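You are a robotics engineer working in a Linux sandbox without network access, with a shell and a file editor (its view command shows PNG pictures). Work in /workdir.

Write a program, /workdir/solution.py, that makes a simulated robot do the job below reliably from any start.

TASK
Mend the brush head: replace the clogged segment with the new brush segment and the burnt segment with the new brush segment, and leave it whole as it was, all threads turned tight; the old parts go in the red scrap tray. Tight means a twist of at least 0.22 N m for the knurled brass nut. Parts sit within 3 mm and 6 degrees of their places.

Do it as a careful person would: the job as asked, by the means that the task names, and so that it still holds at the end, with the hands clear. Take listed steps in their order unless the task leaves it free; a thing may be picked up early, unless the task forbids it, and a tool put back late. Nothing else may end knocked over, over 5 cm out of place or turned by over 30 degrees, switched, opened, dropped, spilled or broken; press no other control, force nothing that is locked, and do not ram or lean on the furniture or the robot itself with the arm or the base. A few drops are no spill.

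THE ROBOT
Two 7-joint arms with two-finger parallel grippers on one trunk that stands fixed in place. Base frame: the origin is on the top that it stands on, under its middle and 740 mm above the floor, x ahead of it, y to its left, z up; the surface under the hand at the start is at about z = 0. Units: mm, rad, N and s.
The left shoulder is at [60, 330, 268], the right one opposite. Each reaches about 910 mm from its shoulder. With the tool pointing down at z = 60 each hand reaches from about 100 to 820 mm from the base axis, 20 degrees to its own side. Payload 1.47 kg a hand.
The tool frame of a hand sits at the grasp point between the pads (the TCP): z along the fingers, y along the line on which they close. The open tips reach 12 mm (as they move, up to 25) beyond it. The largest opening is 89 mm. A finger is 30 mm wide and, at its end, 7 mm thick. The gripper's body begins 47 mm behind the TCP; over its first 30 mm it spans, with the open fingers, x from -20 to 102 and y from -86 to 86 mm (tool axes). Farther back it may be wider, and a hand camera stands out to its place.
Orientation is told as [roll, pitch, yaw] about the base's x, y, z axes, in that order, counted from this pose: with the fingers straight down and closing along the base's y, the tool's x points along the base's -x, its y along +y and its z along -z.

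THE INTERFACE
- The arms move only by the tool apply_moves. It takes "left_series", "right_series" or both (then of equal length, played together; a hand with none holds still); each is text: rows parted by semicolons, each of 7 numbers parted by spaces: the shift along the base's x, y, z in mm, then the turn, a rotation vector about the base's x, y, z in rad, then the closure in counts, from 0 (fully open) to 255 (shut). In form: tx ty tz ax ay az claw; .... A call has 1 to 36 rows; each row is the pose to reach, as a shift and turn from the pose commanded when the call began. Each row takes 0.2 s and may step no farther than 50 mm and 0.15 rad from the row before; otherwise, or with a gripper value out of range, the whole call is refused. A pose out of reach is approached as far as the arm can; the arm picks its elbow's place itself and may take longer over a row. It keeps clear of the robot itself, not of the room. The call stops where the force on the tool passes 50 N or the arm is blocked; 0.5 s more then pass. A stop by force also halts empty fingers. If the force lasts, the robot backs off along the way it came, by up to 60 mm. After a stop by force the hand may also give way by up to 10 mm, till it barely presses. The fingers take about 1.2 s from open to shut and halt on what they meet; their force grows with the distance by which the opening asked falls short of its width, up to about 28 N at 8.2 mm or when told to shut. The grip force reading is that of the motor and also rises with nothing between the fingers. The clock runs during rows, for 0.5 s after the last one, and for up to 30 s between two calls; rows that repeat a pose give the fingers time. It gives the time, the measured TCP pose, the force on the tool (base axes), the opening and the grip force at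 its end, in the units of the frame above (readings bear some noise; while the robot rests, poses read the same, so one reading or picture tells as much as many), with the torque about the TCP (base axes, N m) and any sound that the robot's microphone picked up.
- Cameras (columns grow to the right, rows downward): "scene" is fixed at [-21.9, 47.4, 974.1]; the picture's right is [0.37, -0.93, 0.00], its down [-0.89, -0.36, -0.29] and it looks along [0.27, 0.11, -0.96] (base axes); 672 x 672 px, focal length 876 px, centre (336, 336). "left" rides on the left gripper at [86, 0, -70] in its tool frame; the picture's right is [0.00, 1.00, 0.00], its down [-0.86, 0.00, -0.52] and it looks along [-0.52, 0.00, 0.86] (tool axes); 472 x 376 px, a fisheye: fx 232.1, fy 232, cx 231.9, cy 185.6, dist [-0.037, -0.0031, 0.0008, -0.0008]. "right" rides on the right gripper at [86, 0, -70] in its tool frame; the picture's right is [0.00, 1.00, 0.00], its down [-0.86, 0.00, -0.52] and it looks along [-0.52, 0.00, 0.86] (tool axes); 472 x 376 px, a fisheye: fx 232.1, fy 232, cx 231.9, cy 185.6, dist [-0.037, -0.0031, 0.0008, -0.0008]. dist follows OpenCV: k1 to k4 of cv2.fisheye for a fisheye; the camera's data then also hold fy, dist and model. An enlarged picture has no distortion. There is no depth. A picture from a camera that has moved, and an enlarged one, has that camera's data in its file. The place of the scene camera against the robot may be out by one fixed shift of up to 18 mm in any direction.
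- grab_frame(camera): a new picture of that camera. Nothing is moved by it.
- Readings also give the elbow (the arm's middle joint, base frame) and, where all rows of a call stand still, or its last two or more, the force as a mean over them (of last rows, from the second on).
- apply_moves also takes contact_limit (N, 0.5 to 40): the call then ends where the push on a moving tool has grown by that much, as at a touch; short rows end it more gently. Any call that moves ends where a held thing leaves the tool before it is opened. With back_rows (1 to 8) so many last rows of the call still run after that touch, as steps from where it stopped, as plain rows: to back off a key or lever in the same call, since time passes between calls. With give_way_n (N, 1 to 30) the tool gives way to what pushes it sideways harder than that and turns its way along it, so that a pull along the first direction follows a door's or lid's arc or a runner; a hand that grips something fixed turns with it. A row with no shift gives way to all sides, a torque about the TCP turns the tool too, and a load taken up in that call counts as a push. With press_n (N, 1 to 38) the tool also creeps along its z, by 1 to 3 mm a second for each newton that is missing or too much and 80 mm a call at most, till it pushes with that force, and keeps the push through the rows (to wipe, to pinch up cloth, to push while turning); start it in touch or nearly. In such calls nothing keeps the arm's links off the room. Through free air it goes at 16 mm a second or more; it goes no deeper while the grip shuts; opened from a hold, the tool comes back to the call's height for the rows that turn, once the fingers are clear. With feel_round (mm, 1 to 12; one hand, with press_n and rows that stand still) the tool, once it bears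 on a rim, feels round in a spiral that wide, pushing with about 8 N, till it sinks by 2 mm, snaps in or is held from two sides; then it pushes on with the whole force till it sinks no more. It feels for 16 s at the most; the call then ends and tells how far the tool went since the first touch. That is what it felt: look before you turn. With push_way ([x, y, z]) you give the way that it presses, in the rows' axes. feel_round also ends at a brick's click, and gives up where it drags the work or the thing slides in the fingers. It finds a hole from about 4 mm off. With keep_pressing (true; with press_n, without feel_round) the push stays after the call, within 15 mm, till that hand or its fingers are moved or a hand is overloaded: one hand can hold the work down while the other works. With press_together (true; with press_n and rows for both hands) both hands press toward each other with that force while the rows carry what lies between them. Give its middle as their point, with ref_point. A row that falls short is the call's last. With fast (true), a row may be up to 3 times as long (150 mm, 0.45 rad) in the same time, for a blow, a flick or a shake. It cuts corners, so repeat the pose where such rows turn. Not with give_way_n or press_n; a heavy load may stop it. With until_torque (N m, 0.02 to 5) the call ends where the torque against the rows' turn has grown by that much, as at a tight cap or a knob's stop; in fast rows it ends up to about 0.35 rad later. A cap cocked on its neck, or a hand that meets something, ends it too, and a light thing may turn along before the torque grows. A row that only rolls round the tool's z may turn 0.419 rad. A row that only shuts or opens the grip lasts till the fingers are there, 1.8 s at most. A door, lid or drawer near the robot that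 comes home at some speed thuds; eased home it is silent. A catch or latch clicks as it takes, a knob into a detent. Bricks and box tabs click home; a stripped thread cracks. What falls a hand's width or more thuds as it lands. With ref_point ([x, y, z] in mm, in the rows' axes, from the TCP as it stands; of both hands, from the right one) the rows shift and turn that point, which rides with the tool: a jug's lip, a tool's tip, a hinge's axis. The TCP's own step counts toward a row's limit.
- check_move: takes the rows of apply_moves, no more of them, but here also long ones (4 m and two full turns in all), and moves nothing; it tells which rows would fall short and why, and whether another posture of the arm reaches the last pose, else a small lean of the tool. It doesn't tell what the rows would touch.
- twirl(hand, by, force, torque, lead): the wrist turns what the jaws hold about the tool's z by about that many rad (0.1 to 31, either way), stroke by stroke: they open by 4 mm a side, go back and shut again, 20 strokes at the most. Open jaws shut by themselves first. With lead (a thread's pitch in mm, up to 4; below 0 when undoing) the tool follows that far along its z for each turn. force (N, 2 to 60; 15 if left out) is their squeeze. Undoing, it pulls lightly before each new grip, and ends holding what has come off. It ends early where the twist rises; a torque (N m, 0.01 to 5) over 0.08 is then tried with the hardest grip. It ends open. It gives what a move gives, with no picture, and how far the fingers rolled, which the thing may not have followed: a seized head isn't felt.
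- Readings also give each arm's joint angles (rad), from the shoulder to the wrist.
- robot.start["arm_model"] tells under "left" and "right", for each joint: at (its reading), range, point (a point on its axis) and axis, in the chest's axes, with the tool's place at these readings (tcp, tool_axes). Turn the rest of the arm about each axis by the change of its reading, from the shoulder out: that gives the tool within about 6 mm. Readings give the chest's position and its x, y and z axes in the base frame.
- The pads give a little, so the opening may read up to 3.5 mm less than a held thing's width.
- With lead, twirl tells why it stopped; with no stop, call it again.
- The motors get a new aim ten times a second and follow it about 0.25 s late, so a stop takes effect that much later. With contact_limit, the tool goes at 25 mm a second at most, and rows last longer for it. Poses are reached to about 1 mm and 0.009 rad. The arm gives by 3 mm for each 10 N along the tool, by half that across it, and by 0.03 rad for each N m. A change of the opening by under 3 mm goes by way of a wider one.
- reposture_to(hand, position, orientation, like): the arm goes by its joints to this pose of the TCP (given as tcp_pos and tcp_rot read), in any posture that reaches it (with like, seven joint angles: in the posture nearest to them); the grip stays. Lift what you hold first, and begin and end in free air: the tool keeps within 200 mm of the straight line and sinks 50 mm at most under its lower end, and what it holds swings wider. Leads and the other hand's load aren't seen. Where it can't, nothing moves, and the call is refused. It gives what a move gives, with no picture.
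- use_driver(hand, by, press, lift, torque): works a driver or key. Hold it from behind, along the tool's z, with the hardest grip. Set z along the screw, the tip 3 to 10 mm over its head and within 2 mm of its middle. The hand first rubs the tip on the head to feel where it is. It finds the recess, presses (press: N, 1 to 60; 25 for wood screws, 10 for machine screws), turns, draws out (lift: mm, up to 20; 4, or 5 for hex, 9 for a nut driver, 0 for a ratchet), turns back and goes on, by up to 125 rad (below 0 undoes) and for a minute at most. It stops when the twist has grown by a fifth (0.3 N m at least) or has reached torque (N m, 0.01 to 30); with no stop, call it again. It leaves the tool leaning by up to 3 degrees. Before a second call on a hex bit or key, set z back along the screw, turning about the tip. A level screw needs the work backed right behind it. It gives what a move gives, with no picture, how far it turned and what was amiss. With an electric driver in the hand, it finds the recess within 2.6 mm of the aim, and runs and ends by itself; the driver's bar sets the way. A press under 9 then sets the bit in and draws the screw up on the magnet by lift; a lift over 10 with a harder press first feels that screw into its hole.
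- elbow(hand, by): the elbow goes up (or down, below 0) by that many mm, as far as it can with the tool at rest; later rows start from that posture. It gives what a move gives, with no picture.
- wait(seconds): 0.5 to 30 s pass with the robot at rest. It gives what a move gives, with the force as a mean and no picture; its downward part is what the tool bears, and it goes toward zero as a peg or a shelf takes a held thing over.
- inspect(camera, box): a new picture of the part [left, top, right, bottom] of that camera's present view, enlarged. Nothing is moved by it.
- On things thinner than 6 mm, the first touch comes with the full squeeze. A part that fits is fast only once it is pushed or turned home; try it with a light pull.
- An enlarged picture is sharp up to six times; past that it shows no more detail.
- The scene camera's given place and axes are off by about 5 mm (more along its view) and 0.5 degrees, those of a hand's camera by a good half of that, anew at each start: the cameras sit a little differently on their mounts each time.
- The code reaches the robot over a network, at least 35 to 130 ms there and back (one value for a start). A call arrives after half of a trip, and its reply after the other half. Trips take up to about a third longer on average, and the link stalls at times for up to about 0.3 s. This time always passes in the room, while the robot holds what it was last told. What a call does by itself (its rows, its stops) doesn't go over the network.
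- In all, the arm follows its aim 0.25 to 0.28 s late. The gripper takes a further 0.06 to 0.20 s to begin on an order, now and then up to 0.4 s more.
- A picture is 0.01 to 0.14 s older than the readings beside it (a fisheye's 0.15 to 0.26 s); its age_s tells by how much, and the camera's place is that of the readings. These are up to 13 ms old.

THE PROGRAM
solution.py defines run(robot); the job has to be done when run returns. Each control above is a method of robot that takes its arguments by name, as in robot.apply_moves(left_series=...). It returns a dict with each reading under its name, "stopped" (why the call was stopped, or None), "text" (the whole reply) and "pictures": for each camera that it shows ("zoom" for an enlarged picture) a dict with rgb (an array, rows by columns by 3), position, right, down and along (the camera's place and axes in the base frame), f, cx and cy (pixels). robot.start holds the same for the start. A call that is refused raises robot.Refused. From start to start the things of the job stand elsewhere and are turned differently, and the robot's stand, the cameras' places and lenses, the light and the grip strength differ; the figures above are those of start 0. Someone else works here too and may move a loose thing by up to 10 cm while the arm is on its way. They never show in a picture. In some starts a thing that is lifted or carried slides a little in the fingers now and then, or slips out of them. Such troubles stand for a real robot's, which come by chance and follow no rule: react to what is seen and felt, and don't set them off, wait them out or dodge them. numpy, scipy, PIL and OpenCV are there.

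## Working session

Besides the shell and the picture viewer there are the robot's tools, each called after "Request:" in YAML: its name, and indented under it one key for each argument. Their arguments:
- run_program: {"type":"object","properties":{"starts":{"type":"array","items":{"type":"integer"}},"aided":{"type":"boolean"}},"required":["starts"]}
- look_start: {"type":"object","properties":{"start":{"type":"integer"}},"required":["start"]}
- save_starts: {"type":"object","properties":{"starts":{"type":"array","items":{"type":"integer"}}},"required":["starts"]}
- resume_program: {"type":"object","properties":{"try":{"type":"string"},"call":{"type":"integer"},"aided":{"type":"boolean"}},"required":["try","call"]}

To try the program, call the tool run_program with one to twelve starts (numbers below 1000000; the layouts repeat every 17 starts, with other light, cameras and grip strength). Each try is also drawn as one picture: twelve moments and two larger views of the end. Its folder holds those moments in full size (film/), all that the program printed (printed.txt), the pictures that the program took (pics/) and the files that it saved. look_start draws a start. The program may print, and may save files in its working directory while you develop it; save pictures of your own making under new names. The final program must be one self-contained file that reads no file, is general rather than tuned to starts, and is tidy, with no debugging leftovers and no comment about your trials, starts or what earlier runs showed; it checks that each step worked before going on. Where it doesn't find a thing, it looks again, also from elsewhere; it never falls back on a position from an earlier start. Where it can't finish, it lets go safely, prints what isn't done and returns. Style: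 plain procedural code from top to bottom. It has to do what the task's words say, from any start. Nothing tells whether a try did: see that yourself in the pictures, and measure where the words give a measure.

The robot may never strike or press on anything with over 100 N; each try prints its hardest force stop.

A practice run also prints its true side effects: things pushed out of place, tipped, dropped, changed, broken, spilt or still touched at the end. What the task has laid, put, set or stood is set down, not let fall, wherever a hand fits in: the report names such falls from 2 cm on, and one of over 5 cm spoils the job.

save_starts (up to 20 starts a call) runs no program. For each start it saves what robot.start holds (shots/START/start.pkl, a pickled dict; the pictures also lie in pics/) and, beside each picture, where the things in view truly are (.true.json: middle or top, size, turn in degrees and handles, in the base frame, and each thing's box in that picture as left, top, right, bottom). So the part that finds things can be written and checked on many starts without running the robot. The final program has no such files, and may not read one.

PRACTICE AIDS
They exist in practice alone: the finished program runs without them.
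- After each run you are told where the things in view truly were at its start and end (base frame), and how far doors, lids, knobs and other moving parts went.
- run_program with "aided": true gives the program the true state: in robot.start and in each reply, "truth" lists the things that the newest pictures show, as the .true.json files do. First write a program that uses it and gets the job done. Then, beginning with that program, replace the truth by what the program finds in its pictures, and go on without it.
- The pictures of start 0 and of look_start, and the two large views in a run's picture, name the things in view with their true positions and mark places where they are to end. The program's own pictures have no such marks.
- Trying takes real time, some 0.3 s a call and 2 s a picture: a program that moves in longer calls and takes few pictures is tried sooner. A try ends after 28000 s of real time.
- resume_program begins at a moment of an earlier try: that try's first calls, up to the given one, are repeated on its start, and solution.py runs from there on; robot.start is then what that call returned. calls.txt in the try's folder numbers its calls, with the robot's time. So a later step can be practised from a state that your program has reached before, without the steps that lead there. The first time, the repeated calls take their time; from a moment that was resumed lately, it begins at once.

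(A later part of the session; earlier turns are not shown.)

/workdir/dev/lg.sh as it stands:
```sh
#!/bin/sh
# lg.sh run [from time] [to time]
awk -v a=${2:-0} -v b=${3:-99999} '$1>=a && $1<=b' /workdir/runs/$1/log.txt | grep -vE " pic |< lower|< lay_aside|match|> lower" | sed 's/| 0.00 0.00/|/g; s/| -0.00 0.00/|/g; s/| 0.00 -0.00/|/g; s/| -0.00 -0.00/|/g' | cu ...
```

Request:
run_program:
  starts: [17,25,34,37,35,36,39,42,43,44,47,50]
  aided: true

```text
start 17: the program crashed; ended at 635 s after 370 calls; force stops 1, the hardest at 50 N; side effects: br nut is still touched; picture: runs/024_start17/film.png
truly, at the start (base frame, mm): brush segment middle [142.0, 244.0, 26.0], turned -51.0 degrees; brush segment middle [317.0, 220.0, 72.0], turned -30.0 degrees; brush segment middle [317.0, 280.0, 72.0], turned 30.0 degrees; brush segment middle [265.0, 310.0, 72.0], turned 90.0 degrees; brush segment middle [300.0, 116.0, 26.0], turned 34.0 degrees; brush segment middle [213.0, 220.0, 72.0], turned -150.0 degrees; clamp disc middle [265.0, 250.0, 63.0], turned -90.0 degrees; steel washer middle [265.0, 250.0, 76.0], turned -90.0 degrees; knurled brass nut middle [265.0, 250.0, 88.0], turned -90.0 degrees; clogged segment middle [265.0, 190.0, 72.0], turned -90.0 degrees; burnt segment middle [213.0, 280.0, 72.0], turned 150.0 degrees; red scrap tray top [283.0, 413.0, 4.0], turned -107.0 degrees; leaflet middle [498.0, 189.0, 133.0], turned -89.0 degrees; scrap tray middle [283.0, 413.0, 18.0], turned -107.0 degrees; thread paste tin middle [535.0, -220.0, 35.0], turned -95.0 degrees
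truly, at the end (base frame, mm): brush segment middle [213.0, 280.0, 72.0], turned 150.0 degrees; brush segment middle [317.0, 220.0, 72.0], turned -30.0 degrees; brush segment middle [317.0, 280.0, 72.0], turned 30.0 degrees; brush segment middle [265.0, 310.0, 72.0], turned 90.0 degrees; brush segment middle [265.0, 190.0, 72.0], turned -90.0 degrees; brush segment middle [213.0, 220.0, 72.0], turned -150.0 degrees; clamp disc middle [265.0, 250.0, 63.0], turned -79.0 degrees; steel washer middle [265.0, 250.0, 76.0], turned -130.0 degrees; knurled brass nut middle [265.0, 250.0, 96.0], turned -155.0 degrees; clogged segment middle [317.0, -51.0, 26.0], turned -150.0 degrees; burnt segment middle [317.0, 96.0, 26.0], turned 150.0 degrees; red scrap tray top [283.0, 413.0, 4.0], turned -107.0 degrees; scrap tray middle [283.0, 413.0, 18.0], turned -107.0 degrees; leaflet middle [498.0, 189.0, 133.0], turned -89.0 degrees
/workdir/runs/024_start17 plan 0
Stopped: the right hand was stopped on its way: stopped in row 5 (right hand): the force on the tool passed its limit at 50 N (the readings are from after the stop); the commanded pose is now the measured one. Not done: put disc, washer and nut back and turn the nut tight; put the old segments in the scrap tray.
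Traceback (most recent call last):
  File "solution.py", line 1437, in stand_back
    lay_aside(part, state["hand"])
    ~~~~~~~~~^^^^^^^^^^^^^^^^^^^^^
  File "solution.py", line 1483, in g
    try: r = f(*a, **k)
             ~^^^^^^^^^
  File "solution.py", line 1008, in lay_aside
    _, pose = go_to_best(options, part["width"] + PLAY, part)
              ~~~~~~~~~~^^^^^^^^^^^^^^^^^^^^^^^^^^^^^^^^^^^^^
  File "solution.py", line 1483, in g
    try: r = f(*a, **k)
             ~^^^^^^^^^
  File "solution.py", line 776, in go_to_best
    rise()
    ~~~~^^
  File "solution.py", line 259, in rise
    move_z(TRAVEL_HEIGHT, 14.0)
    ~~~~~~^^^^^^^^^^^^^^^^^^^^^
  File "solution.py", line 251, in move_z
    move(at_height(aim(), z), step)
    ~~~~^^^^^^^^^^^^^^^^^^^^^^^^^^^
  File "solution.py", line 241, in move
    stop = play(path(aim(), goal, s ** 3 * (10 - 15 * s + 6 * s * s)))
  File "solution.py", line 212, in play
    raise Dropped(f"the {state['held']['name']} slipped out of the fingers")
<run_path>.Dropped: the brass nut slipped out of the fingers

During handling of the above exception, another exception occurred:

Traceback (most recent call last):
  File "solution.py", line 1551, in run
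    try: _run(_Proxy(robot))
         ~~~~^^^^^^^^^^^^^^^
  File "solution.py", line 1461, in run
    stand_back()
    ~~~~~~~~~~^^
  File "solution.py", line 1483, in g
    try: r = f(*a, **k)
             ~^^^^^^^^^
  File "solution.py", line 1440, in stand_back
    feel(part["hold"] - 5)
    ~~~~^^^^^^^^^^^^^^^^^^
  File "solution.py", line 1483, in g
    try: r = f(*a, **k)
             ~^^^^^^^^^
  File "solution.py", line 287, in feel
    return bool(play(poses, contact_limit=limit))
                ~~~~^^^^^^^^^^^^^^^^^^^^^^^^^^^^
  File "solution.py", line 212, in play
    raise Dropped(f"the {state['held']['name']} slipped out of the fingers")
<run_path>.Dropped: the brass nut slipped out of the fingers

start 25: the program ran to its end; ended at 1061 s after 546 calls; force stops 0; side effects: none; picture: runs/024_start25/film.png
truly, at the start (base frame, mm): brush segment middle [175.0, 109.0, 26.0], turned 39.0 degrees; brush segment middle [309.0, -68.0, 72.0], turned -75.0 degrees; brush segment middle [351.0, -26.0, 72.0], turned -15.0 degrees; brush segment middle [336.0, 32.0, 72.0], turned 45.0 degrees; brush segment middle [164.0, -59.0, 26.0], turned -85.0 degrees; brush segment middle [236.0, 5.0, 72.0], turned 165.0 degrees; clamp disc middle [293.0, -11.0, 63.0], turned -135.0 degrees; steel washer middle [293.0, -11.0, 76.0], turned -135.0 degrees; knurled brass nut middle [293.0, -11.0, 88.0], turned -135.0 degrees; clogged segment middle [251.0, -53.0, 72.0], turned -135.0 degrees; burnt segment middle [278.0, 47.0, 72.0], turned 105.0 degrees; red scrap tray top [463.0, 131.0, 4.0], turned -135.0 degrees; leaflet middle [492.0, -158.0, 133.0], turned -132.0 degrees; scrap tray middle [463.0, 131.0, 18.0], turned -135.0 degrees
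truly, at the end (base frame, mm): brush segment middle [278.0, 47.0, 72.0], turned 105.0 degrees; brush segment middle [309.0, -69.0, 72.0], turned -75.0 degrees; brush segment middle [351.0, -26.0, 72.0], turned -15.0 degrees; brush segment middle [336.0, 32.0, 72.0], turned 45.0 degrees; brush segment middle [251.0, -53.0, 72.0], turned -135.0 degrees; brush segment middle [236.0, 5.0, 72.0], turned 165.0 degrees; clamp disc middle [293.0, -11.0, 63.0], turned -131.0 degrees; steel washer middle [166.0, 4.0, 4.0], turned 102.0 degrees; knurled brass nut middle [267.0, 140.0, 8.0], turned -27.0 degrees; clogged segment middle [433.0, 101.0, 30.0], turned -135.0 degrees; burnt segment middle [485.0, 154.0, 30.0], turned -135.0 degrees; red scrap tray top [463.0, 131.0, 4.0], turned -135.0 degrees; leaflet middle [492.0, -158.0, 133.0], turned -132.0 degrees; scrap tray middle [463.0, 131.0, 18.0], turned -135.0 degrees
cwd /workdir/runs/024_start25 plan 0
Looking again, as the washer slipped out of the fingers.
Looking again, as the washer could not be taken off the head.
Looking again, as the washer could not be taken off the head.
Looking again, as the washer could not be taken off the head.
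Looking again, as the washer could not be taken off the head.
Looking again, as the washer could not be taken off the head.
Looking again, as the washer could not be taken off the head.
Looking again, as the washer could not be taken off the head.
Looking again, as the washer could not be taken off the head.
Looking again, as the washer could not be taken off the head.
Stopped: the washer did not get to its place. Not done: put disc, washer and nut back and turn the nut tight; put the old segments in the scrap tray.
sim time 1061

start 34: the program ran to its end; ended at 794 s after 430 calls; force stops 0; side effects: none; picture: runs/024_start34/film.png
truly, at the start (base frame, mm): brush segment middle [142.0, 244.0, 26.0], turned -51.0 degrees; brush segment middle [317.0, 220.0, 72.0], turned -30.0 degrees; brush segment middle [317.0, 280.0, 72.0], turned 30.0 degrees; brush segment middle [265.0, 310.0, 72.0], turned 90.0 degrees; brush segment middle [300.0, 116.0, 26.0], turned 34.0 degrees; brush segment middle [213.0, 220.0, 72.0], turned -150.0 degrees; clamp disc middle [265.0, 250.0, 63.0], turned -90.0 degrees; steel washer middle [265.0, 250.0, 76.0], turned -90.0 degrees; knurled brass nut middle [265.0, 250.0, 88.0], turned -90.0 degrees; clogged segment middle [265.0, 190.0, 72.0], turned -90.0 degrees; burnt segment middle [213.0, 280.0, 72.0], turned 150.0 degrees; red scrap tray top [283.0, 413.0, 4.0], turned -107.0 degrees; scrap tray middle [283.0, 413.0, 18.0], turned -107.0 degrees; leaflet middle [498.0, 189.0, 133.0], turned -89.0 degrees; dust mask box middle [535.0, 730.0, 35.0], turned -84.0 degrees; thread paste tin middle [535.0, -220.0, 35.0], turned -95.0 degrees
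truly, at the end (base frame, mm): brush segment middle [213.0, 280.0, 72.0], turned 150.0 degrees; brush segment middle [317.0, 220.0, 72.0], turned -30.0 degrees; brush segment middle [317.0, 280.0, 72.0], turned 31.0 degrees; brush segment middle [265.0, 310.0, 72.0], turned 91.0 degrees; brush segment middle [265.0, 190.0, 72.0], turned -90.0 degrees; brush segment middle [213.0, 220.0, 72.0], turned -149.0 degrees; clamp disc middle [265.0, 250.0, 63.0], turned -105.0 degrees; steel washer middle [265.0, 250.0, 76.0], turned 166.0 degrees; knurled brass nut middle [265.0, 250.0, 88.0], turned -167.0 degrees; clogged segment middle [166.0, 63.0, 26.0], turned 150.0 degrees; burnt segment middle [294.0, 104.0, 26.0], turned 150.0 degrees; red scrap tray top [283.0, 413.0, 4.0], turned -107.0 degrees; leaflet middle [498.0, 189.0, 133.0], turned -89.0 degrees
cwd /workdir/runs/024_start34 plan 0
Taking up a new posture, as the right hand cannot reach where it has to go.
The nut is tight, with a twist of 0.29 N m.
Stopped: row 11 steps farther than a row can; nothing moved. Not done: put the old segments in the scrap tray.
sim time 794

start 37: the program ran to its end; ended at 733 s after 394 calls; force stops 0; side effects: none; picture: runs/024_start37/film.png
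truly, at the start (base frame, mm): brush segment middle [199.0, 99.0, 26.0], turned 158.0 degrees; brush segment middle [317.0, 220.0, 72.0], turned -30.0 degrees; brush segment middle [317.0, 280.0, 72.0], turned 30.0 degrees; brush segment middle [265.0, 310.0, 72.0], turned 90.0 degrees; brush segment middle [325.0, 101.0, 26.0], turned 48.0 degrees; brush segment middle [213.0, 220.0, 72.0], turned -150.0 degrees; clamp disc middle [265.0, 250.0, 63.0], turned -90.0 degrees; steel washer middle [265.0, 250.0, 76.0], turned -90.0 degrees; knurled brass nut middle [265.0, 250.0, 88.0], turned -90.0 degrees; clogged segment middle [265.0, 190.0, 72.0], turned -90.0 degrees; burnt segment middle [213.0, 280.0, 72.0], turned 150.0 degrees; red scrap tray top [299.0, 402.0, 4.0], turned 161.0 degrees; leaflet middle [514.0, 250.0, 133.0], turned -90.0 degrees; scrap tray middle [299.0, 402.0, 18.0], turned 161.0 degrees; thread paste tin middle [535.0, -220.0, 35.0], turned -95.0 degrees; dust mask box middle [535.0, 730.0, 35.0], turned -84.0 degrees
truly, at the end (base frame, mm): brush segment middle [213.0, 280.0, 72.0], turned 151.0 degrees; brush segment middle [317.0, 220.0, 72.0], turned -29.0 degrees; brush segment middle [317.0, 280.0, 72.0], turned 31.0 degrees; brush segment middle [265.0, 310.0, 72.0], turned 90.0 degrees; brush segment middle [265.0, 190.0, 72.0], turned -90.0 degrees; brush segment middle [214.0, 220.0, 72.0], turned -149.0 degrees; clamp disc middle [265.0, 250.0, 63.0], turned -75.0 degrees; steel washer middle [265.0, 250.0, 76.0], turned -167.0 degrees; knurled brass nut middle [265.0, 250.0, 88.0], turned 94.0 degrees; clogged segment middle [265.0, 415.0, 30.0], turned -21.0 degrees; burnt segment middle [338.0, 379.0, 30.0], turned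 -111.0 degrees; red scrap tray top [299.0, 402.0, 4.0], turned 161.0 degrees; scrap tray middle [299.0, 402.0, 18.0], turned 161.0 degrees; leaflet middle [514.0, 250.0, 133.0], turned -90.0 degrees
cwd /workdir/runs/024_start37 plan 0
The nut is tight, with a twist of 0.41 N m.
sim time 733

start 35: the program ran to its end; ended at 740 s after 339 calls; force stops 0; side effects: none; picture: runs/024_start35/film.png
truly, at the start (base frame, mm): brush segment middle [264.0, -57.0, 26.0], turned 119.0 degrees; brush segment middle [450.0, 73.0, 72.0], turned -75.0 degrees; brush segment middle [493.0, 115.0, 72.0], turned -15.0 degrees; brush segment middle [477.0, 173.0, 72.0], turned 45.0 degrees; brush segment middle [185.0, 113.0, 26.0], turned 55.0 degrees; brush segment middle [377.0, 146.0, 72.0], turned 165.0 degrees; clamp disc middle [435.0, 131.0, 63.0], turned -135.0 degrees; knurled brass nut middle [435.0, 131.0, 88.0], turned -135.0 degrees; clogged segment middle [393.0, 88.0, 72.0], turned -135.0 degrees; burnt segment middle [419.0, 189.0, 72.0], turned 105.0 degrees; red scrap tray top [548.0, 236.0, 4.0], turned -25.0 degrees; leaflet middle [582.0, -66.0, 133.0], turned -136.0 degrees; scrap tray middle [548.0, 236.0, 18.0], turned -25.0 degrees
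truly, at the end (base frame, mm): brush segment middle [264.0, -57.0, 26.0], turned 119.0 degrees; brush segment middle [450.0, 73.0, 72.0], turned -75.0 degrees; brush segment middle [493.0, 115.0, 72.0], turned -15.0 degrees; brush segment middle [477.0, 173.0, 72.0], turned 45.0 degrees; brush segment middle [185.0, 113.0, 26.0], turned 55.0 degrees; brush segment middle [377.0, 147.0, 72.0], turned 165.0 degrees; clamp disc middle [355.0, 298.0, 9.0], turned -105.0 degrees; steel washer middle [282.0, 146.0, 4.0], turned -148.0 degrees; knurled brass nut middle [550.0, 48.0, 17.0], turned -125.0 degrees; clogged segment middle [392.0, 88.0, 72.0], turned -135.0 degrees; burnt segment middle [419.0, 189.0, 72.0], turned 105.0 degrees; red scrap tray top [548.0, 236.0, 4.0], turned -25.0 degrees; leaflet middle [583.0, -67.0, 133.0], turned -136.0 degrees; scrap tray middle [548.0, 236.0, 18.0], turned -25.0 degrees
cwd /workdir/runs/024_start35 plan 5
Looking again, as dev drop.
Looking again, as dev drop.
Looking again, as the clamp disc could not be gripped in its seat.
Looking again, as the clamp disc could not be gripped in its seat.
Looking again, as the clamp disc could not be gripped in its seat.
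Looking again, as the clamp disc could not be gripped in its seat.
Looking again, as the clamp disc could not be gripped in its seat.
Looking again, as dev drop.
Stopped: the brass nut could not be picked up. Not done: take off nut, washer and clamp disc; replace the clogged segment; replace the burnt segment; put disc, washer and nut back and turn the nut tight; put the old segments in the scrap tray.
sim time 740

start 36: the program ran to its end; ended at 507 s after 239 calls; force stops 0; side effects: none; picture: runs/024_start36/film.png
truly, at the start (base frame, mm): brush segment middle [347.0, -187.0, 26.0], turned -130.0 degrees; brush segment middle [450.0, 73.0, 72.0], turned -75.0 degrees; brush segment middle [493.0, 115.0, 72.0], turned -15.0 degrees; brush segment middle [477.0, 173.0, 72.0], turned 45.0 degrees; brush segment middle [296.0, -70.0, 26.0], turned -127.0 degrees; brush segment middle [377.0, 146.0, 72.0], turned 165.0 degrees; clamp disc middle [435.0, 131.0, 63.0], turned -135.0 degrees; knurled brass nut middle [435.0, 131.0, 88.0], turned -135.0 degrees; clogged segment middle [393.0, 88.0, 72.0], turned -135.0 degrees; burnt segment middle [419.0, 189.0, 72.0], turned 105.0 degrees; red scrap tray top [517.0, 247.0, 4.0], turned -49.0 degrees; leaflet middle [636.0, 25.0, 133.0], turned -135.0 degrees; scrap tray middle [517.0, 247.0, 18.0], turned -49.0 degrees
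truly, at the end (base frame, mm): brush segment middle [347.0, -187.0, 26.0], turned -130.0 degrees; brush segment middle [450.0, 73.0, 72.0], turned -75.0 degrees; brush segment middle [493.0, 115.0, 72.0], turned -15.0 degrees; brush segment middle [477.0, 173.0, 72.0], turned 45.0 degrees; brush segment middle [296.0, -70.0, 26.0], turned -127.0 degrees; brush segment middle [377.0, 146.0, 72.0], turned 165.0 degrees; clamp disc middle [243.0, 115.0, 9.0], turned -165.0 degrees; steel washer middle [355.0, 3.0, 4.0], turned -179.0 degrees; knurled brass nut middle [278.0, 108.0, 15.0], turned -40.0 degrees; clogged segment middle [393.0, 88.0, 72.0], turned -135.0 degrees; burnt segment middle [419.0, 189.0, 72.0], turned 105.0 degrees; red scrap tray top [517.0, 247.0, 4.0], turned -49.0 degrees; scrap tray middle [517.0, 247.0, 18.0], turned -49.0 degrees; leaflet middle [636.0, 25.0, 133.0], turned -135.0 degrees
cwd /workdir/runs/024_start36 plan 3
Looking again, as dev drop.
Looking again, as dev drop.
Stopped: the brass nut could not be picked up. Not done: take off nut, washer and clamp disc; replace the clogged segment; replace the burnt segment; put disc, washer and nut back and turn the nut tight; put the old segments in the scrap tray.
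sim time 507

start 39: the program ran to its end; ended at 977 s after 479 calls; force stops 0; side effects: br burnt was dropped, not set down; picture: runs/024_start39/film.png
truly, at the start (base frame, mm): brush segment middle [385.0, -21.0, 26.0], turned 2.0 degrees; brush segment middle [450.0, 73.0, 72.0], turned -75.0 degrees; brush segment middle [493.0, 115.0, 72.0], turned -15.0 degrees; brush segment middle [477.0, 173.0, 72.0], turned 45.0 degrees; brush segment middle [229.0, -139.0, 26.0], turned -12.0 degrees; brush segment middle [377.0, 146.0, 72.0], turned 165.0 degrees; clamp disc middle [435.0, 131.0, 63.0], turned -135.0 degrees; steel washer middle [435.0, 131.0, 76.0], turned -135.0 degrees; knurled brass nut middle [435.0, 131.0, 88.0], turned -135.0 degrees; clogged segment middle [393.0, 88.0, 72.0], turned -135.0 degrees; burnt segment middle [419.0, 189.0, 72.0], turned 105.0 degrees; red scrap tray top [605.0, 272.0, 4.0], turned -135.0 degrees; leaflet middle [536.0, -95.0, 133.0], turned -132.0 degrees; scrap tray middle [605.0, 272.0, 18.0], turned -135.0 degrees; thread paste tin middle [293.0, -392.0, 35.0], turned -140.0 degrees
truly, at the end (base frame, mm): brush segment middle [392.0, 88.0, 72.0], turned -135.0 degrees; brush segment middle [451.0, 72.0, 72.0], turned -75.0 degrees; brush segment middle [493.0, 116.0, 72.0], turned -15.0 degrees; brush segment middle [478.0, 173.0, 72.0], turned 45.0 degrees; brush segment middle [229.0, -139.0, 26.0], turned -12.0 degrees; brush segment middle [377.0, 146.0, 72.0], turned 165.0 degrees; clamp disc middle [410.0, 315.0, 9.0], turned -46.0 degrees; steel washer middle [299.0, 59.0, 4.0], turned -115.0 degrees; knurled brass nut middle [284.0, 156.0, 8.0], turned -30.0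 degrees; clogged segment middle [576.0, 244.0, 30.0], turned -135.0 degrees; burnt segment middle [379.0, 253.0, 24.0], turned 56.0 degrees; red scrap tray top [605.0, 272.0, 4.0], turned -135.0 degrees; leaflet middle [536.0, -95.0, 133.0], turned -132.0 degrees; scrap tray middle [605.0, 272.0, 18.0], turned -135.0 degrees
cwd /workdir/runs/024_start39 plan 4
Looking again, as dev drop.
Looking again, as dev drop.
Looking again, as dev drop.
Looking again, as dev drop.
Looking again, as the burnt segment could not be taken off the head.
Looking again, as the burnt segment could not be taken off the head.
Looking again, as the burnt segment could not be taken off the head.
Looking again, as the burnt segment could not be taken off the head.
Looking again, as the burnt segment could not be taken off the head.
Looking again, as the burnt segment could not be taken off the head.
Looking again, as the burnt segment could not be taken off the head.
Looking again, as the burnt segment could not be taken off the head.
Looking again, as the burnt segment could not be taken off the head.
Stopped: the burnt segment did not get to its place. Not done: replace the burnt segment; put disc, washer and nut back and turn the nut tight; put the old segments in the scrap tray.
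sim time 977

start 42: the program ran to its end; ended at 565 s after 246 calls; force stops 0; side effects: none; picture: runs/024_start42/film.png
truly, at the start (base frame, mm): brush segment middle [175.0, 109.0, 26.0], turned 39.0 degrees; brush segment middle [309.0, -68.0, 72.0], turned -75.0 degrees; brush segment middle [351.0, -26.0, 72.0], turned -15.0 degrees; brush segment middle [336.0, 32.0, 72.0], turned 45.0 degrees; brush segment middle [164.0, -59.0, 26.0], turned -85.0 degrees; brush segment middle [236.0, 5.0, 72.0], turned 165.0 degrees; clamp disc middle [293.0, -11.0, 63.0], turned -135.0 degrees; steel washer middle [293.0, -11.0, 76.0], turned -135.0 degrees; knurled brass nut middle [293.0, -11.0, 88.0], turned -135.0 degrees; clogged segment middle [251.0, -53.0, 72.0], turned -135.0 degrees; burnt segment middle [278.0, 47.0, 72.0], turned 105.0 degrees; red scrap tray top [463.0, 131.0, 4.0], turned -135.0 degrees; scrap tray middle [463.0, 131.0, 18.0], turned -135.0 degrees; leaflet middle [492.0, -158.0, 133.0], turned -132.0 degrees
truly, at the end (base frame, mm): 
cwd /workdir/runs/024_start42 plan 4
Looking again, as dev drop.
Taking up a new posture, as the left hand cannot reach where it has to go.
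Looking again, as dev drop.
Looking again, as the clogged segment could not be taken off the head.
Looking again, as the clogged segment could not be taken off the head.
Looking again, as the clogged segment could not be taken off the head.
Looking again, as the clogged segment could not be taken off the head.
Looking again, as the clogged segment could not be taken off the head.
Looking again, as the clogged segment could not be taken off the head.
Looking again, as the clogged segment could not be taken off the head.
Looking again, as the clogged segment could not be taken off the head.
Looking again, as the clogged segment could not be taken off the head.
Stopped: the clogged segment did not get to its place. Not done: replace the clogged segment; replace the burnt segment; put disc, washer and nut back and turn the nut tight; put the old segments in the scrap tray.
sim time 565

start 43: the program ran to its end; ended at 1054 s after 565 calls; force stops 0; side effects: br burnt was dropped, not set down; picture: runs/024_start43/film.png
truly, at the start (base frame, mm): brush segment middle [229.0, -219.0, 26.0], turned -105.0 degrees; brush segment middle [422.0, -115.0, 72.0], turned 15.0 degrees; brush segment middle [380.0, -73.0, 72.0], turned 75.0 degrees; brush segment middle [322.0, -88.0, 72.0], turned 135.0 degrees; brush segment middle [375.0, -262.0, 26.0], turned 168.0 degrees; brush segment middle [349.0, -189.0, 72.0], turned -105.0 degrees; clamp disc middle [364.0, -131.0, 63.0], turned -45.0 degrees; steel washer middle [364.0, -131.0, 76.0], turned -45.0 degrees; knurled brass nut middle [364.0, -131.0, 88.0], turned -45.0 degrees; clogged segment middle [407.0, -173.0, 72.0], turned -45.0 degrees; burnt segment middle [306.0, -146.0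, 72.0], turned -165.0 degrees; red scrap tray top [223.0, 39.0, 4.0], turned -45.0 degrees; leaflet middle [558.0, 2.0, 133.0], turned -51.0 degrees; scrap tray middle [223.0, 39.0, 18.0], turned -45.0 degrees
truly, at the end (base frame, mm): brush segment middle [306.0, -147.0, 72.0], turned -165.0 degrees; brush segment middle [422.0, -115.0, 72.0], turned 15.0 degrees; brush segment middle [380.0, -73.0, 72.0], turned 75.0 degrees; brush segment middle [321.0, -88.0, 72.0], turned 135.0 degrees; brush segment middle [407.0, -174.0, 72.0], turned -45.0 degrees; brush segment middle [349.0, -188.0, 72.0], turned -105.0 degrees; clamp disc middle [340.0, -315.0, 9.0], turned 81.0 degrees; steel washer middle [492.0, -211.0, 4.0], turned 142.0 degrees; knurled brass nut middle [345.0, -282.0, 16.0], turned 69.0 degrees; clogged segment middle [194.0, 67.0, 30.0], turned -41.0 degrees; burnt segment middle [240.0, -4.0, 21.0], turned -112.0 degrees; red scrap tray top [224.0, 38.0, 4.0], turned -45.0 degrees; leaflet middle [558.0, 2.0, 133.0], turned -51.0 degrees; scrap tray middle [224.0, 38.0, 18.0], turned -45.0 degrees
cwd /workdir/runs/024_start43 plan 3
Looking again, as dev drop.
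Going on, although the burnt segment could not be picked up.
Looking again, as dev drop.
Looking again, as dev drop.
solution.py:930: UserWarning: Gimbal lock detected. Setting third angle to zero since it is not possible to uniquely determine all angles.
  goal = holding_at(part, part["pose"], grip)
Stopped: the brass nut could not be picked up. Not done: put disc, washer and nut back and turn the nut tight; put the old segments in the scrap tray.
sim time 1054

start 44: the program ran to its end; ended at 585 s after 262 calls; force stops 0; side effects: none; picture: runs/024_start44/film.png
truly, at the start (base frame, mm): brush segment middle [214.0, -22.0, 26.0], turned -162.0 degrees; brush segment middle [450.0, 73.0, 72.0], turned -75.0 degrees; brush segment middle [493.0, 115.0, 72.0], turned -15.0 degrees; brush segment middle [477.0, 173.0, 72.0], turned 45.0 degrees; brush segment middle [192.0, 138.0, 26.0], turned -60.0 degrees; brush segment middle [377.0, 146.0, 72.0], turned 165.0 degrees; clamp disc middle [435.0, 131.0, 63.0], turned -135.0 degrees; knurled brass nut middle [435.0, 131.0, 88.0], turned -135.0 degrees; clogged segment middle [393.0, 88.0, 72.0], turned -135.0 degrees; burnt segment middle [419.0, 189.0, 72.0], turned 105.0 degrees; red scrap tray top [605.0, 272.0, 4.0], turned -135.0 degrees; leaflet middle [607.0, -24.0, 133.0], turned -141.0 degrees; scrap tray middle [605.0, 272.0, 18.0], turned -135.0 degrees
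truly, at the end (base frame, mm): brush segment middle [214.0, -22.0, 26.0], turned -162.0 degrees; brush segment middle [450.0, 73.0, 72.0], turned -75.0 degrees; brush segment middle [493.0, 115.0, 72.0], turned -15.0 degrees; brush segment middle [478.0, 173.0, 72.0], turned 45.0 degrees; brush segment middle [444.0, 169.0, 93.0], turned -132.0 degrees; brush segment middle [377.0, 146.0, 72.0], turned 165.0 degrees; clamp disc middle [475.0, 379.0, 9.0], turned -75.0 degrees; steel washer middle [355.0, 3.0, 4.0], turned 135.0 degrees; knurled brass nut middle [411.0, 284.0, 8.0], turned -27.0 degrees; clogged segment middle [577.0, 245.0, 30.0], turned -135.0 degrees; burnt segment middle [418.0, 196.0, 78.0], turned 105.0 degrees; red scrap tray top [605.0, 272.0, 4.0], turned -135.0 degrees; leaflet middle [607.0, -24.0, 133.0], turned -141.0 degrees; scrap tray middle [605.0, 272.0, 18.0], turned -135.0 degrees
cwd /workdir/runs/024_start44 plan 3
Looking again, as dev drop.
Looking again, as the good segment could not be taken off the head.
Looking again, as the good segment could not be taken off the head.
Looking again, as the good segment could not be taken off the head.
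Looking again, as the good segment could not be taken off the head.
Looking again, as the good segment could not be taken off the head.
Looking again, as the good segment could not be taken off the head.
Looking again, as the good segment could not be taken off the head.
Looking again, as the good segment could not be taken off the head.
Looking again, as the good segment could not be taken off the head.
Stopped: the good segment did not get to its place. Not done: replace the clogged segment; replace the burnt segment; put disc, washer and nut back and turn the nut tight; put the old segments in the scrap tray.
sim time 585

start 47: the program ran to its end; ended at 759 s after 393 calls; force stops 0; side effects: none; picture: runs/024_start47/film.png
truly, at the start (base frame, mm): brush segment middle [303.0, 198.0, 26.0], turned -162.0 degrees; brush segment middle [415.0, 38.0, 72.0], turned -75.0 degrees; brush segment middle [457.0, 80.0, 72.0], turned -15.0 degrees; brush segment middle [442.0, 138.0, 72.0], turned 45.0 degrees; brush segment middle [283.0, -59.0, 26.0], turned 70.0 degrees; brush segment middle [342.0, 111.0, 72.0], turned 165.0 degrees; clamp disc middle [400.0, 95.0, 63.0], turned -135.0 degrees; knurled brass nut middle [400.0, 95.0, 88.0], turned -135.0 degrees; clogged segment middle [357.0, 53.0, 72.0], turned -135.0 degrees; burnt segment middle [384.0, 153.0, 72.0], turned 105.0 degrees; red scrap tray top [504.0, 213.0, 4.0], turned 150.0 degrees; leaflet middle [575.0, -80.0, 133.0], turned -135.0 degrees; scrap tray middle [504.0, 213.0, 18.0], turned 150.0 degrees
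truly, at the end (base frame, mm): brush segment middle [303.0, 198.0, 26.0], turned -162.0 degrees; brush segment middle [415.0, 38.0, 72.0], turned -75.0 degrees; brush segment middle [457.0, 80.0, 72.0], turned -15.0 degrees; brush segment middle [442.0, 138.0, 72.0], turned 45.0 degrees; brush segment middle [283.0, -59.0, 26.0], turned 70.0 degrees; brush segment middle [342.0, 111.0, 72.0], turned 165.0 degrees; clamp disc middle [344.0, 328.0, 9.0], turned -75.0 degrees; steel washer middle [370.0, -58.0, 4.0], turned 142.0 degrees; knurled brass nut middle [240.0, 96.0, 8.0], turned -49.0 degrees; clogged segment middle [357.0, 53.0, 72.0], turned -135.0 degrees; burnt segment middle [384.0, 153.0, 72.0], turned 105.0 degrees; red scrap tray top [504.0, 213.0, 4.0], turned 150.0 degrees; leaflet middle [575.0, -80.0, 133.0], turned -135.0 degrees; scrap tray middle [504.0, 213.0, 18.0], turned 150.0 degrees
cwd /workdir/runs/024_start47 plan 4
Looking again, as the washer slipped out of the fingers.
Looking again, as the washer slipped out of the fingers.
Looking again, as the washer slipped out of the fingers.
Looking again, as the washer could not be taken off the head.
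Looking again, as the washer could not be taken off the head.
Looking again, as the washer could not be taken off the head.
Looking again, as the washer could not be taken off the head.
Looking again, as the washer could not be taken off the head.
Looking again, as the washer could not be taken off the head.
Looking again, as the washer could not be taken off the head.
Stopped: the washer did not get to its place. Not done: take off nut, washer and clamp disc; replace the clogged segment; replace the burnt segment; put disc, washer and nut back and turn the nut tight; put the old segments in the scrap tray.
sim time 759

start 50: the program ran to its end; ended at 683 s after 328 calls; force stops 0; side effects: none; picture: runs/024_start50/film.png
truly, at the start (base frame, mm): brush segment middle [367.0, -31.0, 26.0], turned 3.0 degrees; brush segment middle [450.0, 73.0, 72.0], turned -75.0 degrees; brush segment middle [493.0, 115.0, 72.0], turned -15.0 degrees; brush segment middle [477.0, 173.0, 72.0], turned 45.0 degrees; brush segment middle [226.0, -119.0, 26.0], turned 170.0 degrees; brush segment middle [377.0, 146.0, 72.0], turned 165.0 degrees; clamp disc middle [435.0, 131.0, 63.0], turned -135.0 degrees; steel washer middle [435.0, 131.0, 76.0], turned -135.0 degrees; knurled brass nut middle [435.0, 131.0, 88.0], turned -135.0 degrees; clogged segment middle [393.0, 88.0, 72.0], turned -135.0 degrees; burnt segment middle [419.0, 189.0, 72.0], turned 105.0 degrees; red scrap tray top [605.0, 272.0, 4.0], turned -135.0 degrees; leaflet middle [563.0, -72.0, 133.0], turned -135.0 degrees; scrap tray middle [605.0, 272.0, 18.0], turned -135.0 degrees
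truly, at the end (base frame, mm): brush segment middle [358.0, -80.0, 17.0], turned 22.0 degrees; brush segment middle [450.0, 73.0, 72.0], turned -75.0 degrees; brush segment middle [493.0, 115.0, 72.0], turned -15.0 degrees; brush segment middle [477.0, 173.0, 72.0], turned 45.0 degrees; brush segment middle [226.0, -119.0, 26.0], turned 170.0 degrees; brush segment middle [377.0, 146.0, 72.0], turned 165.0 degrees; clamp disc middle [236.0, 109.0, 9.0], turned -138.0 degrees; steel washer middle [331.0, 245.0, 13.0], turned 179.0 degrees; knurled brass nut middle [411.0, 284.0, 8.0], turned -27.0 degrees; clogged segment middle [575.0, 244.0, 30.0], turned -135.0 degrees; burnt segment middle [419.0, 189.0, 72.0], turned 105.0 degrees; red scrap tray top [605.0, 272.0, 4.0], turned -135.0 degrees; leaflet middle [563.0, -72.0, 133.0], turned -135.0 degrees; thread paste tin middle [293.0, -392.0, 35.0], turned -140.0 degrees
cwd /workdir/runs/024_start50 plan 3
Looking again, as dev drop.
Looking again, as dev drop.
Looking again, as dev drop.
Stopped: the good segment could not be picked up. Not done: replace the clogged segment; replace the burnt segment; put disc, washer and nut back and turn the nut tight; put the old segments in the scrap tray.
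sim time 682
```

```bash
cd /workdir; W=210 dev/lg.sh 024_start17 575 640 | grep -v "fit_edges\|check_move"; echo; W=260 dev/lg.sh 024_start34 345 410 | grep -v "fit_edges" | head -30; W=260 dev/lg.sh 024_start34 765 800 | head -20; grep -n "slipped" runs/024_start17/log.txt | head -3
```

```text
  581  < centre_over_stud [264.6 250.1 98.3 | -1.91]
  586  feel 94.30 5.00 -> True z 97.60 F [0.1, 0.1, -0.1] op 26.20
  589  let_go washer head [264.6 250.1 72.0 | 0.00]
  589 < put_on_stud True
  589 > pick_from_bench brass nut right
  593  go_to_best 12 -> [208.6 90.1 27.5 | -1.05] wrist 0.9 span 446
  596  locate brass nut True [208.4 90.7 0.0 | 0.00] TRUE-err [0.4, 0.7] z8.0 dyaw -33.0
  602  feel 28.00 5.00 8 -> False z 28.50 F [0.0, -0.3, 0.7] op 46.10
  604  close_on brass nut True op 33.70 [208.2 91.0 27.4 | -1.04] wrist 0.86
  604 > start_nut brass nut
  604  > centre_over_stud brass nut 89.00 2.50
  617  < centre_over_stud [264.5 250.3 117.5 | 0.59]
  620  feel 112.50 4.00 -> True z 116.50 F [0.3, -0.3, 0.5] op 33.70
  626  turn_nut -5.00 -> None z 87.81 tq 0.02 F [0.4, -6.6, 2.7] wrist -2.50
  627  feel 119.56 6.00 -> False z 115.20 F [1.4, -2.7, -5.5] op 33.70
  627  > centre_over_stud brass nut 89.00 2.50
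  627   REPLY apply_moves {} stopped= stopped in row 5 (right hand): the force on the tool passed its limit at 50 N (the readings are from after the stop); the commanded pose is now the measured one | stops so 
  629  ! centre_over_stud Trouble the right hand was stopped on its way: stopped in row 5 (right hand): the force on the tool passed its limit at 50 N (the readings are from after the stop); the commanded pose 
  629 ! start_nut Trouble the right hand was stopped on its way: stopped in row 5 (right hand): the force on the tool passed its limit at 50 N (the readings are from after the stop); the commanded pose is now t
  629 > stand_back
  629  > lay_aside brass nut right
  629   REPLY apply_moves {} stopped= stopped in row 5 (right hand): the held thing left the tool; the commanded pose is now the measured one | stops so far: 1, the hardest at 50 N
  630   ! go_to_best Dropped the brass nut slipped out of the fingers
  630  ! lay_aside Dropped the brass nut slipped out of the fingers
  634  ! feel Dropped the brass nut slipped out of the fingers
  634 ! stand_back Dropped the brass nut slipped out of the fingers

  358   go_to_best 24 -> [145.9 241.1 260.0 | 6.55] wrist 2.0 span 578
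  358   locate good segment True [147.7 238.1 0.0 | 5.37] TRUE-err [1.9, -1.2] z26.0 dyaw -1.5
  358   check_move: right hand would fall short: row 1.., 14 (row 1: the arm would meet the other arm; short by 3.0 mm and 0.0 rad; no clear posture r
  365   go_to_best 24 -> [147.7 238.1 170.0 | 6.55] wrist 2.0 span 575
  365   locate good segment True [146.7 238.7 0.0 | 5.37] TRUE-err [1.0, -0.6] z26.0 dyaw -1.5
  365  < search True
  365  check_move: right hand would fall short: row 1.., 14 (row 1: the arm would meet the other arm; short by 1.0 mm and 0.367 rad; another posture 
  384  go_to_best 300 -> [142.7 243.9 60.9 | 0.00 -0.12 2.23] wrist -2.3 span 580
  387  locate good segment True [146.0 239.4 0.0 | 2.23] TRUE-err [0.3, 0.0] z26.0 dyaw 178.5
  387  REPLY apply_moves {} stopped= None | 
  391  check_move: right hand would fall short: row 4.., 14 (row 4: the arm would meet the other arm; short by 1.0 mm and 0.07 rad; no clear posture 
  391  check_move: right hand would fall short: row 21.., 28 (row 21: the arm would meet the other arm; short by 18.0 mm and 0.0 rad; no clear postur
  391  check_move: right hand would fall short: row 14.., 21 (row 14: the arm would meet the other arm; short by 8.0 mm and 0.0 rad; no clear posture
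  391  check_move: right hand would fall short: row 14.., 21 (row 14: the arm would meet the other arm; short by 13.0 mm and 0.0 rad; no clear postur
  393  go_to_best 300 -> [142.0 244.6 60.9 | 0.00 -0.12 2.23] wrist -2.3 span 580
  396  locate good segment True [145.8 239.7 0.0 | 2.23] TRUE-err [0.1, 0.4] z26.0 dyaw 178.5
  400  feel 61.41 5.00 8 -> False z 61.30 F [-0.8, -0.4, -0.5] op 40.90
  404  close_on good segment True op 32.60 [141.8 244.8 60.6 | 0.00 -0.12 2.23] wrist -2.34
  404 > seat_segment good segment
  404  > lay_aside good segment right
  404   REPLY apply_moves {} stopped= None | 
  407   REPLY apply_moves {} stopped= None | 
  408   ! go_to_best OutOfReach the right hand cannot reach where it has to go
  408  ! lay_aside OutOfReach the right hand cannot reach where it has to go
  408 ! seat_segment OutOfReach the right hand cannot reach where it has to go
  408 > take_turn right
  409  REPLY apply_moves {} stopped= None | 
  768  locate clogged segment True [130.4 46.4 0.0 | 3.14] TRUE-err [0.4, -4.6] z26.0 dyaw 0.0
  772  feel 47.50 5.00 8 -> False z 47.90 F [-0.4, -0.4, 0.0] op 44.20
  774  close_on clogged segment True op 32.00 [130.2 46.3 47.4 | -3.14] wrist 1.33
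  774 > scrap clogged segment
  777  REFUSED apply_moves row 11 steps farther than a row can; nothing moved
  777  ! go_to_best Refused row 11 steps farther than a row can; nothing moved
  777 ! scrap Refused row 11 steps farther than a row can; nothing moved
  777 > stand_back
  777  > lay_aside clogged segment left
  780   go_to_best 96 -> [161.4 66.2 47.0 | 2.62] wrist 0.7 span 283
  786    feel 22.00 4.00 41 -> True z 47.30 F [-0.1, 0.1, 0.3] op 32.00
  791    let_go clogged segment bench [161.4 66.2 0.0 | 2.62]
292:  630   ! go_to_best Dropped the brass nut slipped out of the fingers
293:  630  ! lay_aside Dropped the brass nut slipped out of the fingers
294:  634  ! feel Dropped the brass nut slipped out of the fingers
```

```bash
cd /workdir && W=200 dev/lg.sh 024_start47 130 330 | grep -v "fit_edges\|check_move\|! " | head -50; echo;  W=200 dev/lg.sh 024_start25 370 1100 | grep -v "fit_edges\|check_move\|! " | head -40
```

```text
  130  feel 122.05 6.00 -> False z 121.20 F [0.4, 0.7, -1.1] op 33.20
  130 > lay_aside brass nut left
  136  go_to_best 96 -> [239.5 96.1 27.5 | -2.09] wrist 2.0 span 295
  142   feel 2.50 4.00 41 -> True z 28.00 F [0.4, 0.3, 0.8] op 33.20
  146   let_go brass nut bench [239.5 96.1 0.0 | -2.09]
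  146 > pick_from_head washer
  152  go_to_best 12 -> [399.5 96.1 98.3 | 2.62] wrist 0.1 span 412
  157  feel 98.80 5.00 8 -> False z 99.50 F [0.2, -0.3, 0.7] op 38.80
  160  close_on washer True op 26.90 [399.7 95.8 98.4 | 2.61] wrist 0.08
  160 > lay_aside washer left
  163 > go_after washer
  188  find_on_head washer [380.0, 68.0, 62.6] TRUE-err [1.0, 2.0] z62.0 dyaw -80.0
  188 > pick_from_head clamp disc
  192  go_to_best 12 -> [399.5 96.1 86.0 | 1.05] wrist -1.5 span 412
  198  feel 86.50 5.00 8 -> False z 86.00 F [1.1, -0.1, -0.2] op 51.80
  202  close_on clamp disc True op 38.90 [399.4 95.9 86.4 | 1.04] wrist -1.49
  202 > lay_aside clamp disc left
  208  go_to_best 96 -> [343.5 328.1 32.0 | 2.09] wrist -1.0 span 283
  214   feel 7.00 4.00 41 -> True z 32.50 F [0.6, 0.2, 0.2] op 38.90
  219   let_go clamp disc bench [343.5 328.1 0.0 | 1.05]
  219 > pick_from_bench washer left
  219  > search washer
  222   go_to_best 24 -> [343.5 328.1 170.0 | 2.09] wrist -1.0 span 283
  222   locate washer True [358.0 296.2 4.7 | 0.00] TRUE-err [-0.0, 1.2] z8.0 dyaw -140.0
  222  < search True
  224  go_to_best 12 -> [358.0 296.2 31.0 | 2.09] wrist -0.9 span 300
  227  locate washer True [358.4 295.5 4.7 | 0.00] TRUE-err [0.4, 0.5] z8.0 dyaw -140.0
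  232  feel 31.50 5.00 8 -> False z 31.90 F [-1.2, -0.7, -0.4] op 38.50
  238  close_on washer True op 25.70 [358.7 295.7 31.0 | -0.01 -0.00 2.09] wrist -0.93
  238 > lay_aside washer left
  238  REPLY apply_moves {} stopped= stopped in row 10 (left hand): the held thing left the tool; the commanded pose is now the measured one | 
  241 > go_after washer
  244 > pick_from_bench washer left
  244  > search washer
  249   go_to_best 24 -> [360.0 295.3 170.0 | 2.09] wrist -0.9 span 302
  249   locate washer True [354.0 291.9 4.7 | 0.00] TRUE-err [0.0, 0.9] z8.0 dyaw -149.0
  249  < search True
  250  go_to_best 12 -> [354.0 291.9 31.0 | 2.09] wrist -0.9 span 296
  254  locate washer True [354.5 291.3 4.7 | 0.00] TRUE-err [0.5, 0.3] z8.0 dyaw -149.0
  259  feel 31.50 5.00 8 -> False z 31.30 F [0.6, -0.2, 0.5] op 38.50
  261  close_on washer True op 26.00 [355.6 291.2 31.3 | 2.09] wrist -0.92
  261 > lay_aside washer left
  269  go_to_best 96 -> [367.5 -55.9 26.3 | 2.09] wrist -0.1 span 493
  271   REPLY apply_moves {'contact_limit': 4.0} stopped= stopped in row 8 (left hand): the held thing left the tool; the commanded pose is now the measured one | 
  273 > go_after washer
  303  find_on_head washer [438.6, 21.0, 120.9] TRUE-err [68.6, 79.0] z4.0 dyaw -142.0
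  303 > pick_astray washer
  305  go_to_best 24 -> [438.6 21.0 145.9 | 0.52] wrist -1.9 span 489
  310  feel 133.86 4.00 30 -> False z 133.10 F [0.0, -0.5, 0.1] op 44.40
  314  close_on washer False op 40.60 [438.8 20.9 133.3 | 0.52] wrist -1.94

  376  feel 89.50 8.00 -> True z 93.30 F [0.1, 1.1, -0.5] op 31.80
  379  let_go good segment head [275.5 52.6 46.0 | 1.84]
  379 < seat_segment True
  379 > check_segments
  383 > pick_from_bench clamp disc left
  387  go_to_best 12 -> [332.8 236.9 32.0 | 2.62] wrist -0.2 span 288
  390  locate clamp disc True [332.1 235.9 0.0 | 0.00] TRUE-err [-0.9, -1.1] z9.0 dyaw 105.0
  395  feel 32.50 5.00 8 -> False z 33.10 F [-0.6, -0.3, 0.2] op 52.20
  398  close_on clamp disc True op 38.30 [332.1 235.4 32.1 | 2.62] wrist -0.19
  398 > put_on_stud clamp disc
  398  > centre_over_stud clamp disc 54.00 0.00
  407  < centre_over_stud [294.0 -11.0 88.0 | 2.17]
  412  feel 83.96 5.00 -> True z 105.80 F [1.3, 0.4, -1.0] op 38.30
  412  REPLY apply_moves {'press_n': 10, 'feel_round': 4} stopped= stopped in row 3 (left hand): it sank and bears again, or is held from two sides; the commanded pose is now the measured one | the le
  421  feel_round [292.9 -10.5 87.5 | 0.00 0.01 2.17]
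  422  feel 83.96 5.00 -> False z 85.80 F [-0.2, 1.2, 2.4] op 38.30
  427  let_go clamp disc head [292.8 -11.1 54.0 | 0.00]
  427 < put_on_stud True
  427 > check_seated clamp disc
  430 > pick_from_bench washer left
  433  go_to_best 12 -> [132.8 20.9 26.3 | 1.57] wrist -0.2 span 318
  437  locate washer True [132.3 20.0 0.0 | 0.00] TRUE-err [-1.7, 0.0] z4.0 dyaw 173.0
  442  feel 26.80 5.00 8 -> False z 27.50 F [0.5, 0.3, 0.2] op 40.20
  444  close_on washer True op 27.60 [131.9 19.6 26.1 | 1.57] wrist -0.23
  444 > put_on_stud washer
  444  > centre_over_stud washer 72.00 0.00
  444   REPLY apply_moves {} stopped= stopped in row 11 (left hand): the held thing left the tool; the commanded pose is now the measured one | 
  447 > go_after washer
  476  find_on_head washer [369.6, -44.2, 120.0] TRUE-err [203.6, -48.2] z4.0 dyaw -102.0
  476 > pick_astray washer
  479  go_to_best 24 -> [369.6 -44.2 145.0 | 0.52] wrist -1.7 span 486
  484  feel 132.95 4.00 30 -> False z 132.60 F [-0.1, -0.5, 0.8] op 44.50
  488  close_on washer False op 40.50 [369.9 -44.6 132.4 | 0.52] wrist -1.74
  495  go_to_best 24 -> [369.6 -44.2 145.0 | 2.09] wrist -0.2 span 486
  500  feel 132.95 4.00 30 -> False z 132.70 F [0.2, 0.2, -0.5] op 44.60
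  503  close_on washer False op 40.80 [369.6 -44.7 132.6 | 2.09] wrist -0.17
  506  go_to_best 24 -> [369.6 -44.2 145.0 | 2.09] wrist -0.2 span 486
  511  feel 132.95 4.00 30 -> False z 132.80 F [-0.1, -0.3, -0.6] op 43.40
  515  close_on washer False op 40.20 [369.1 -43.6 133.0 | 2.10] wrist -0.16
  515 > go_after washer
```

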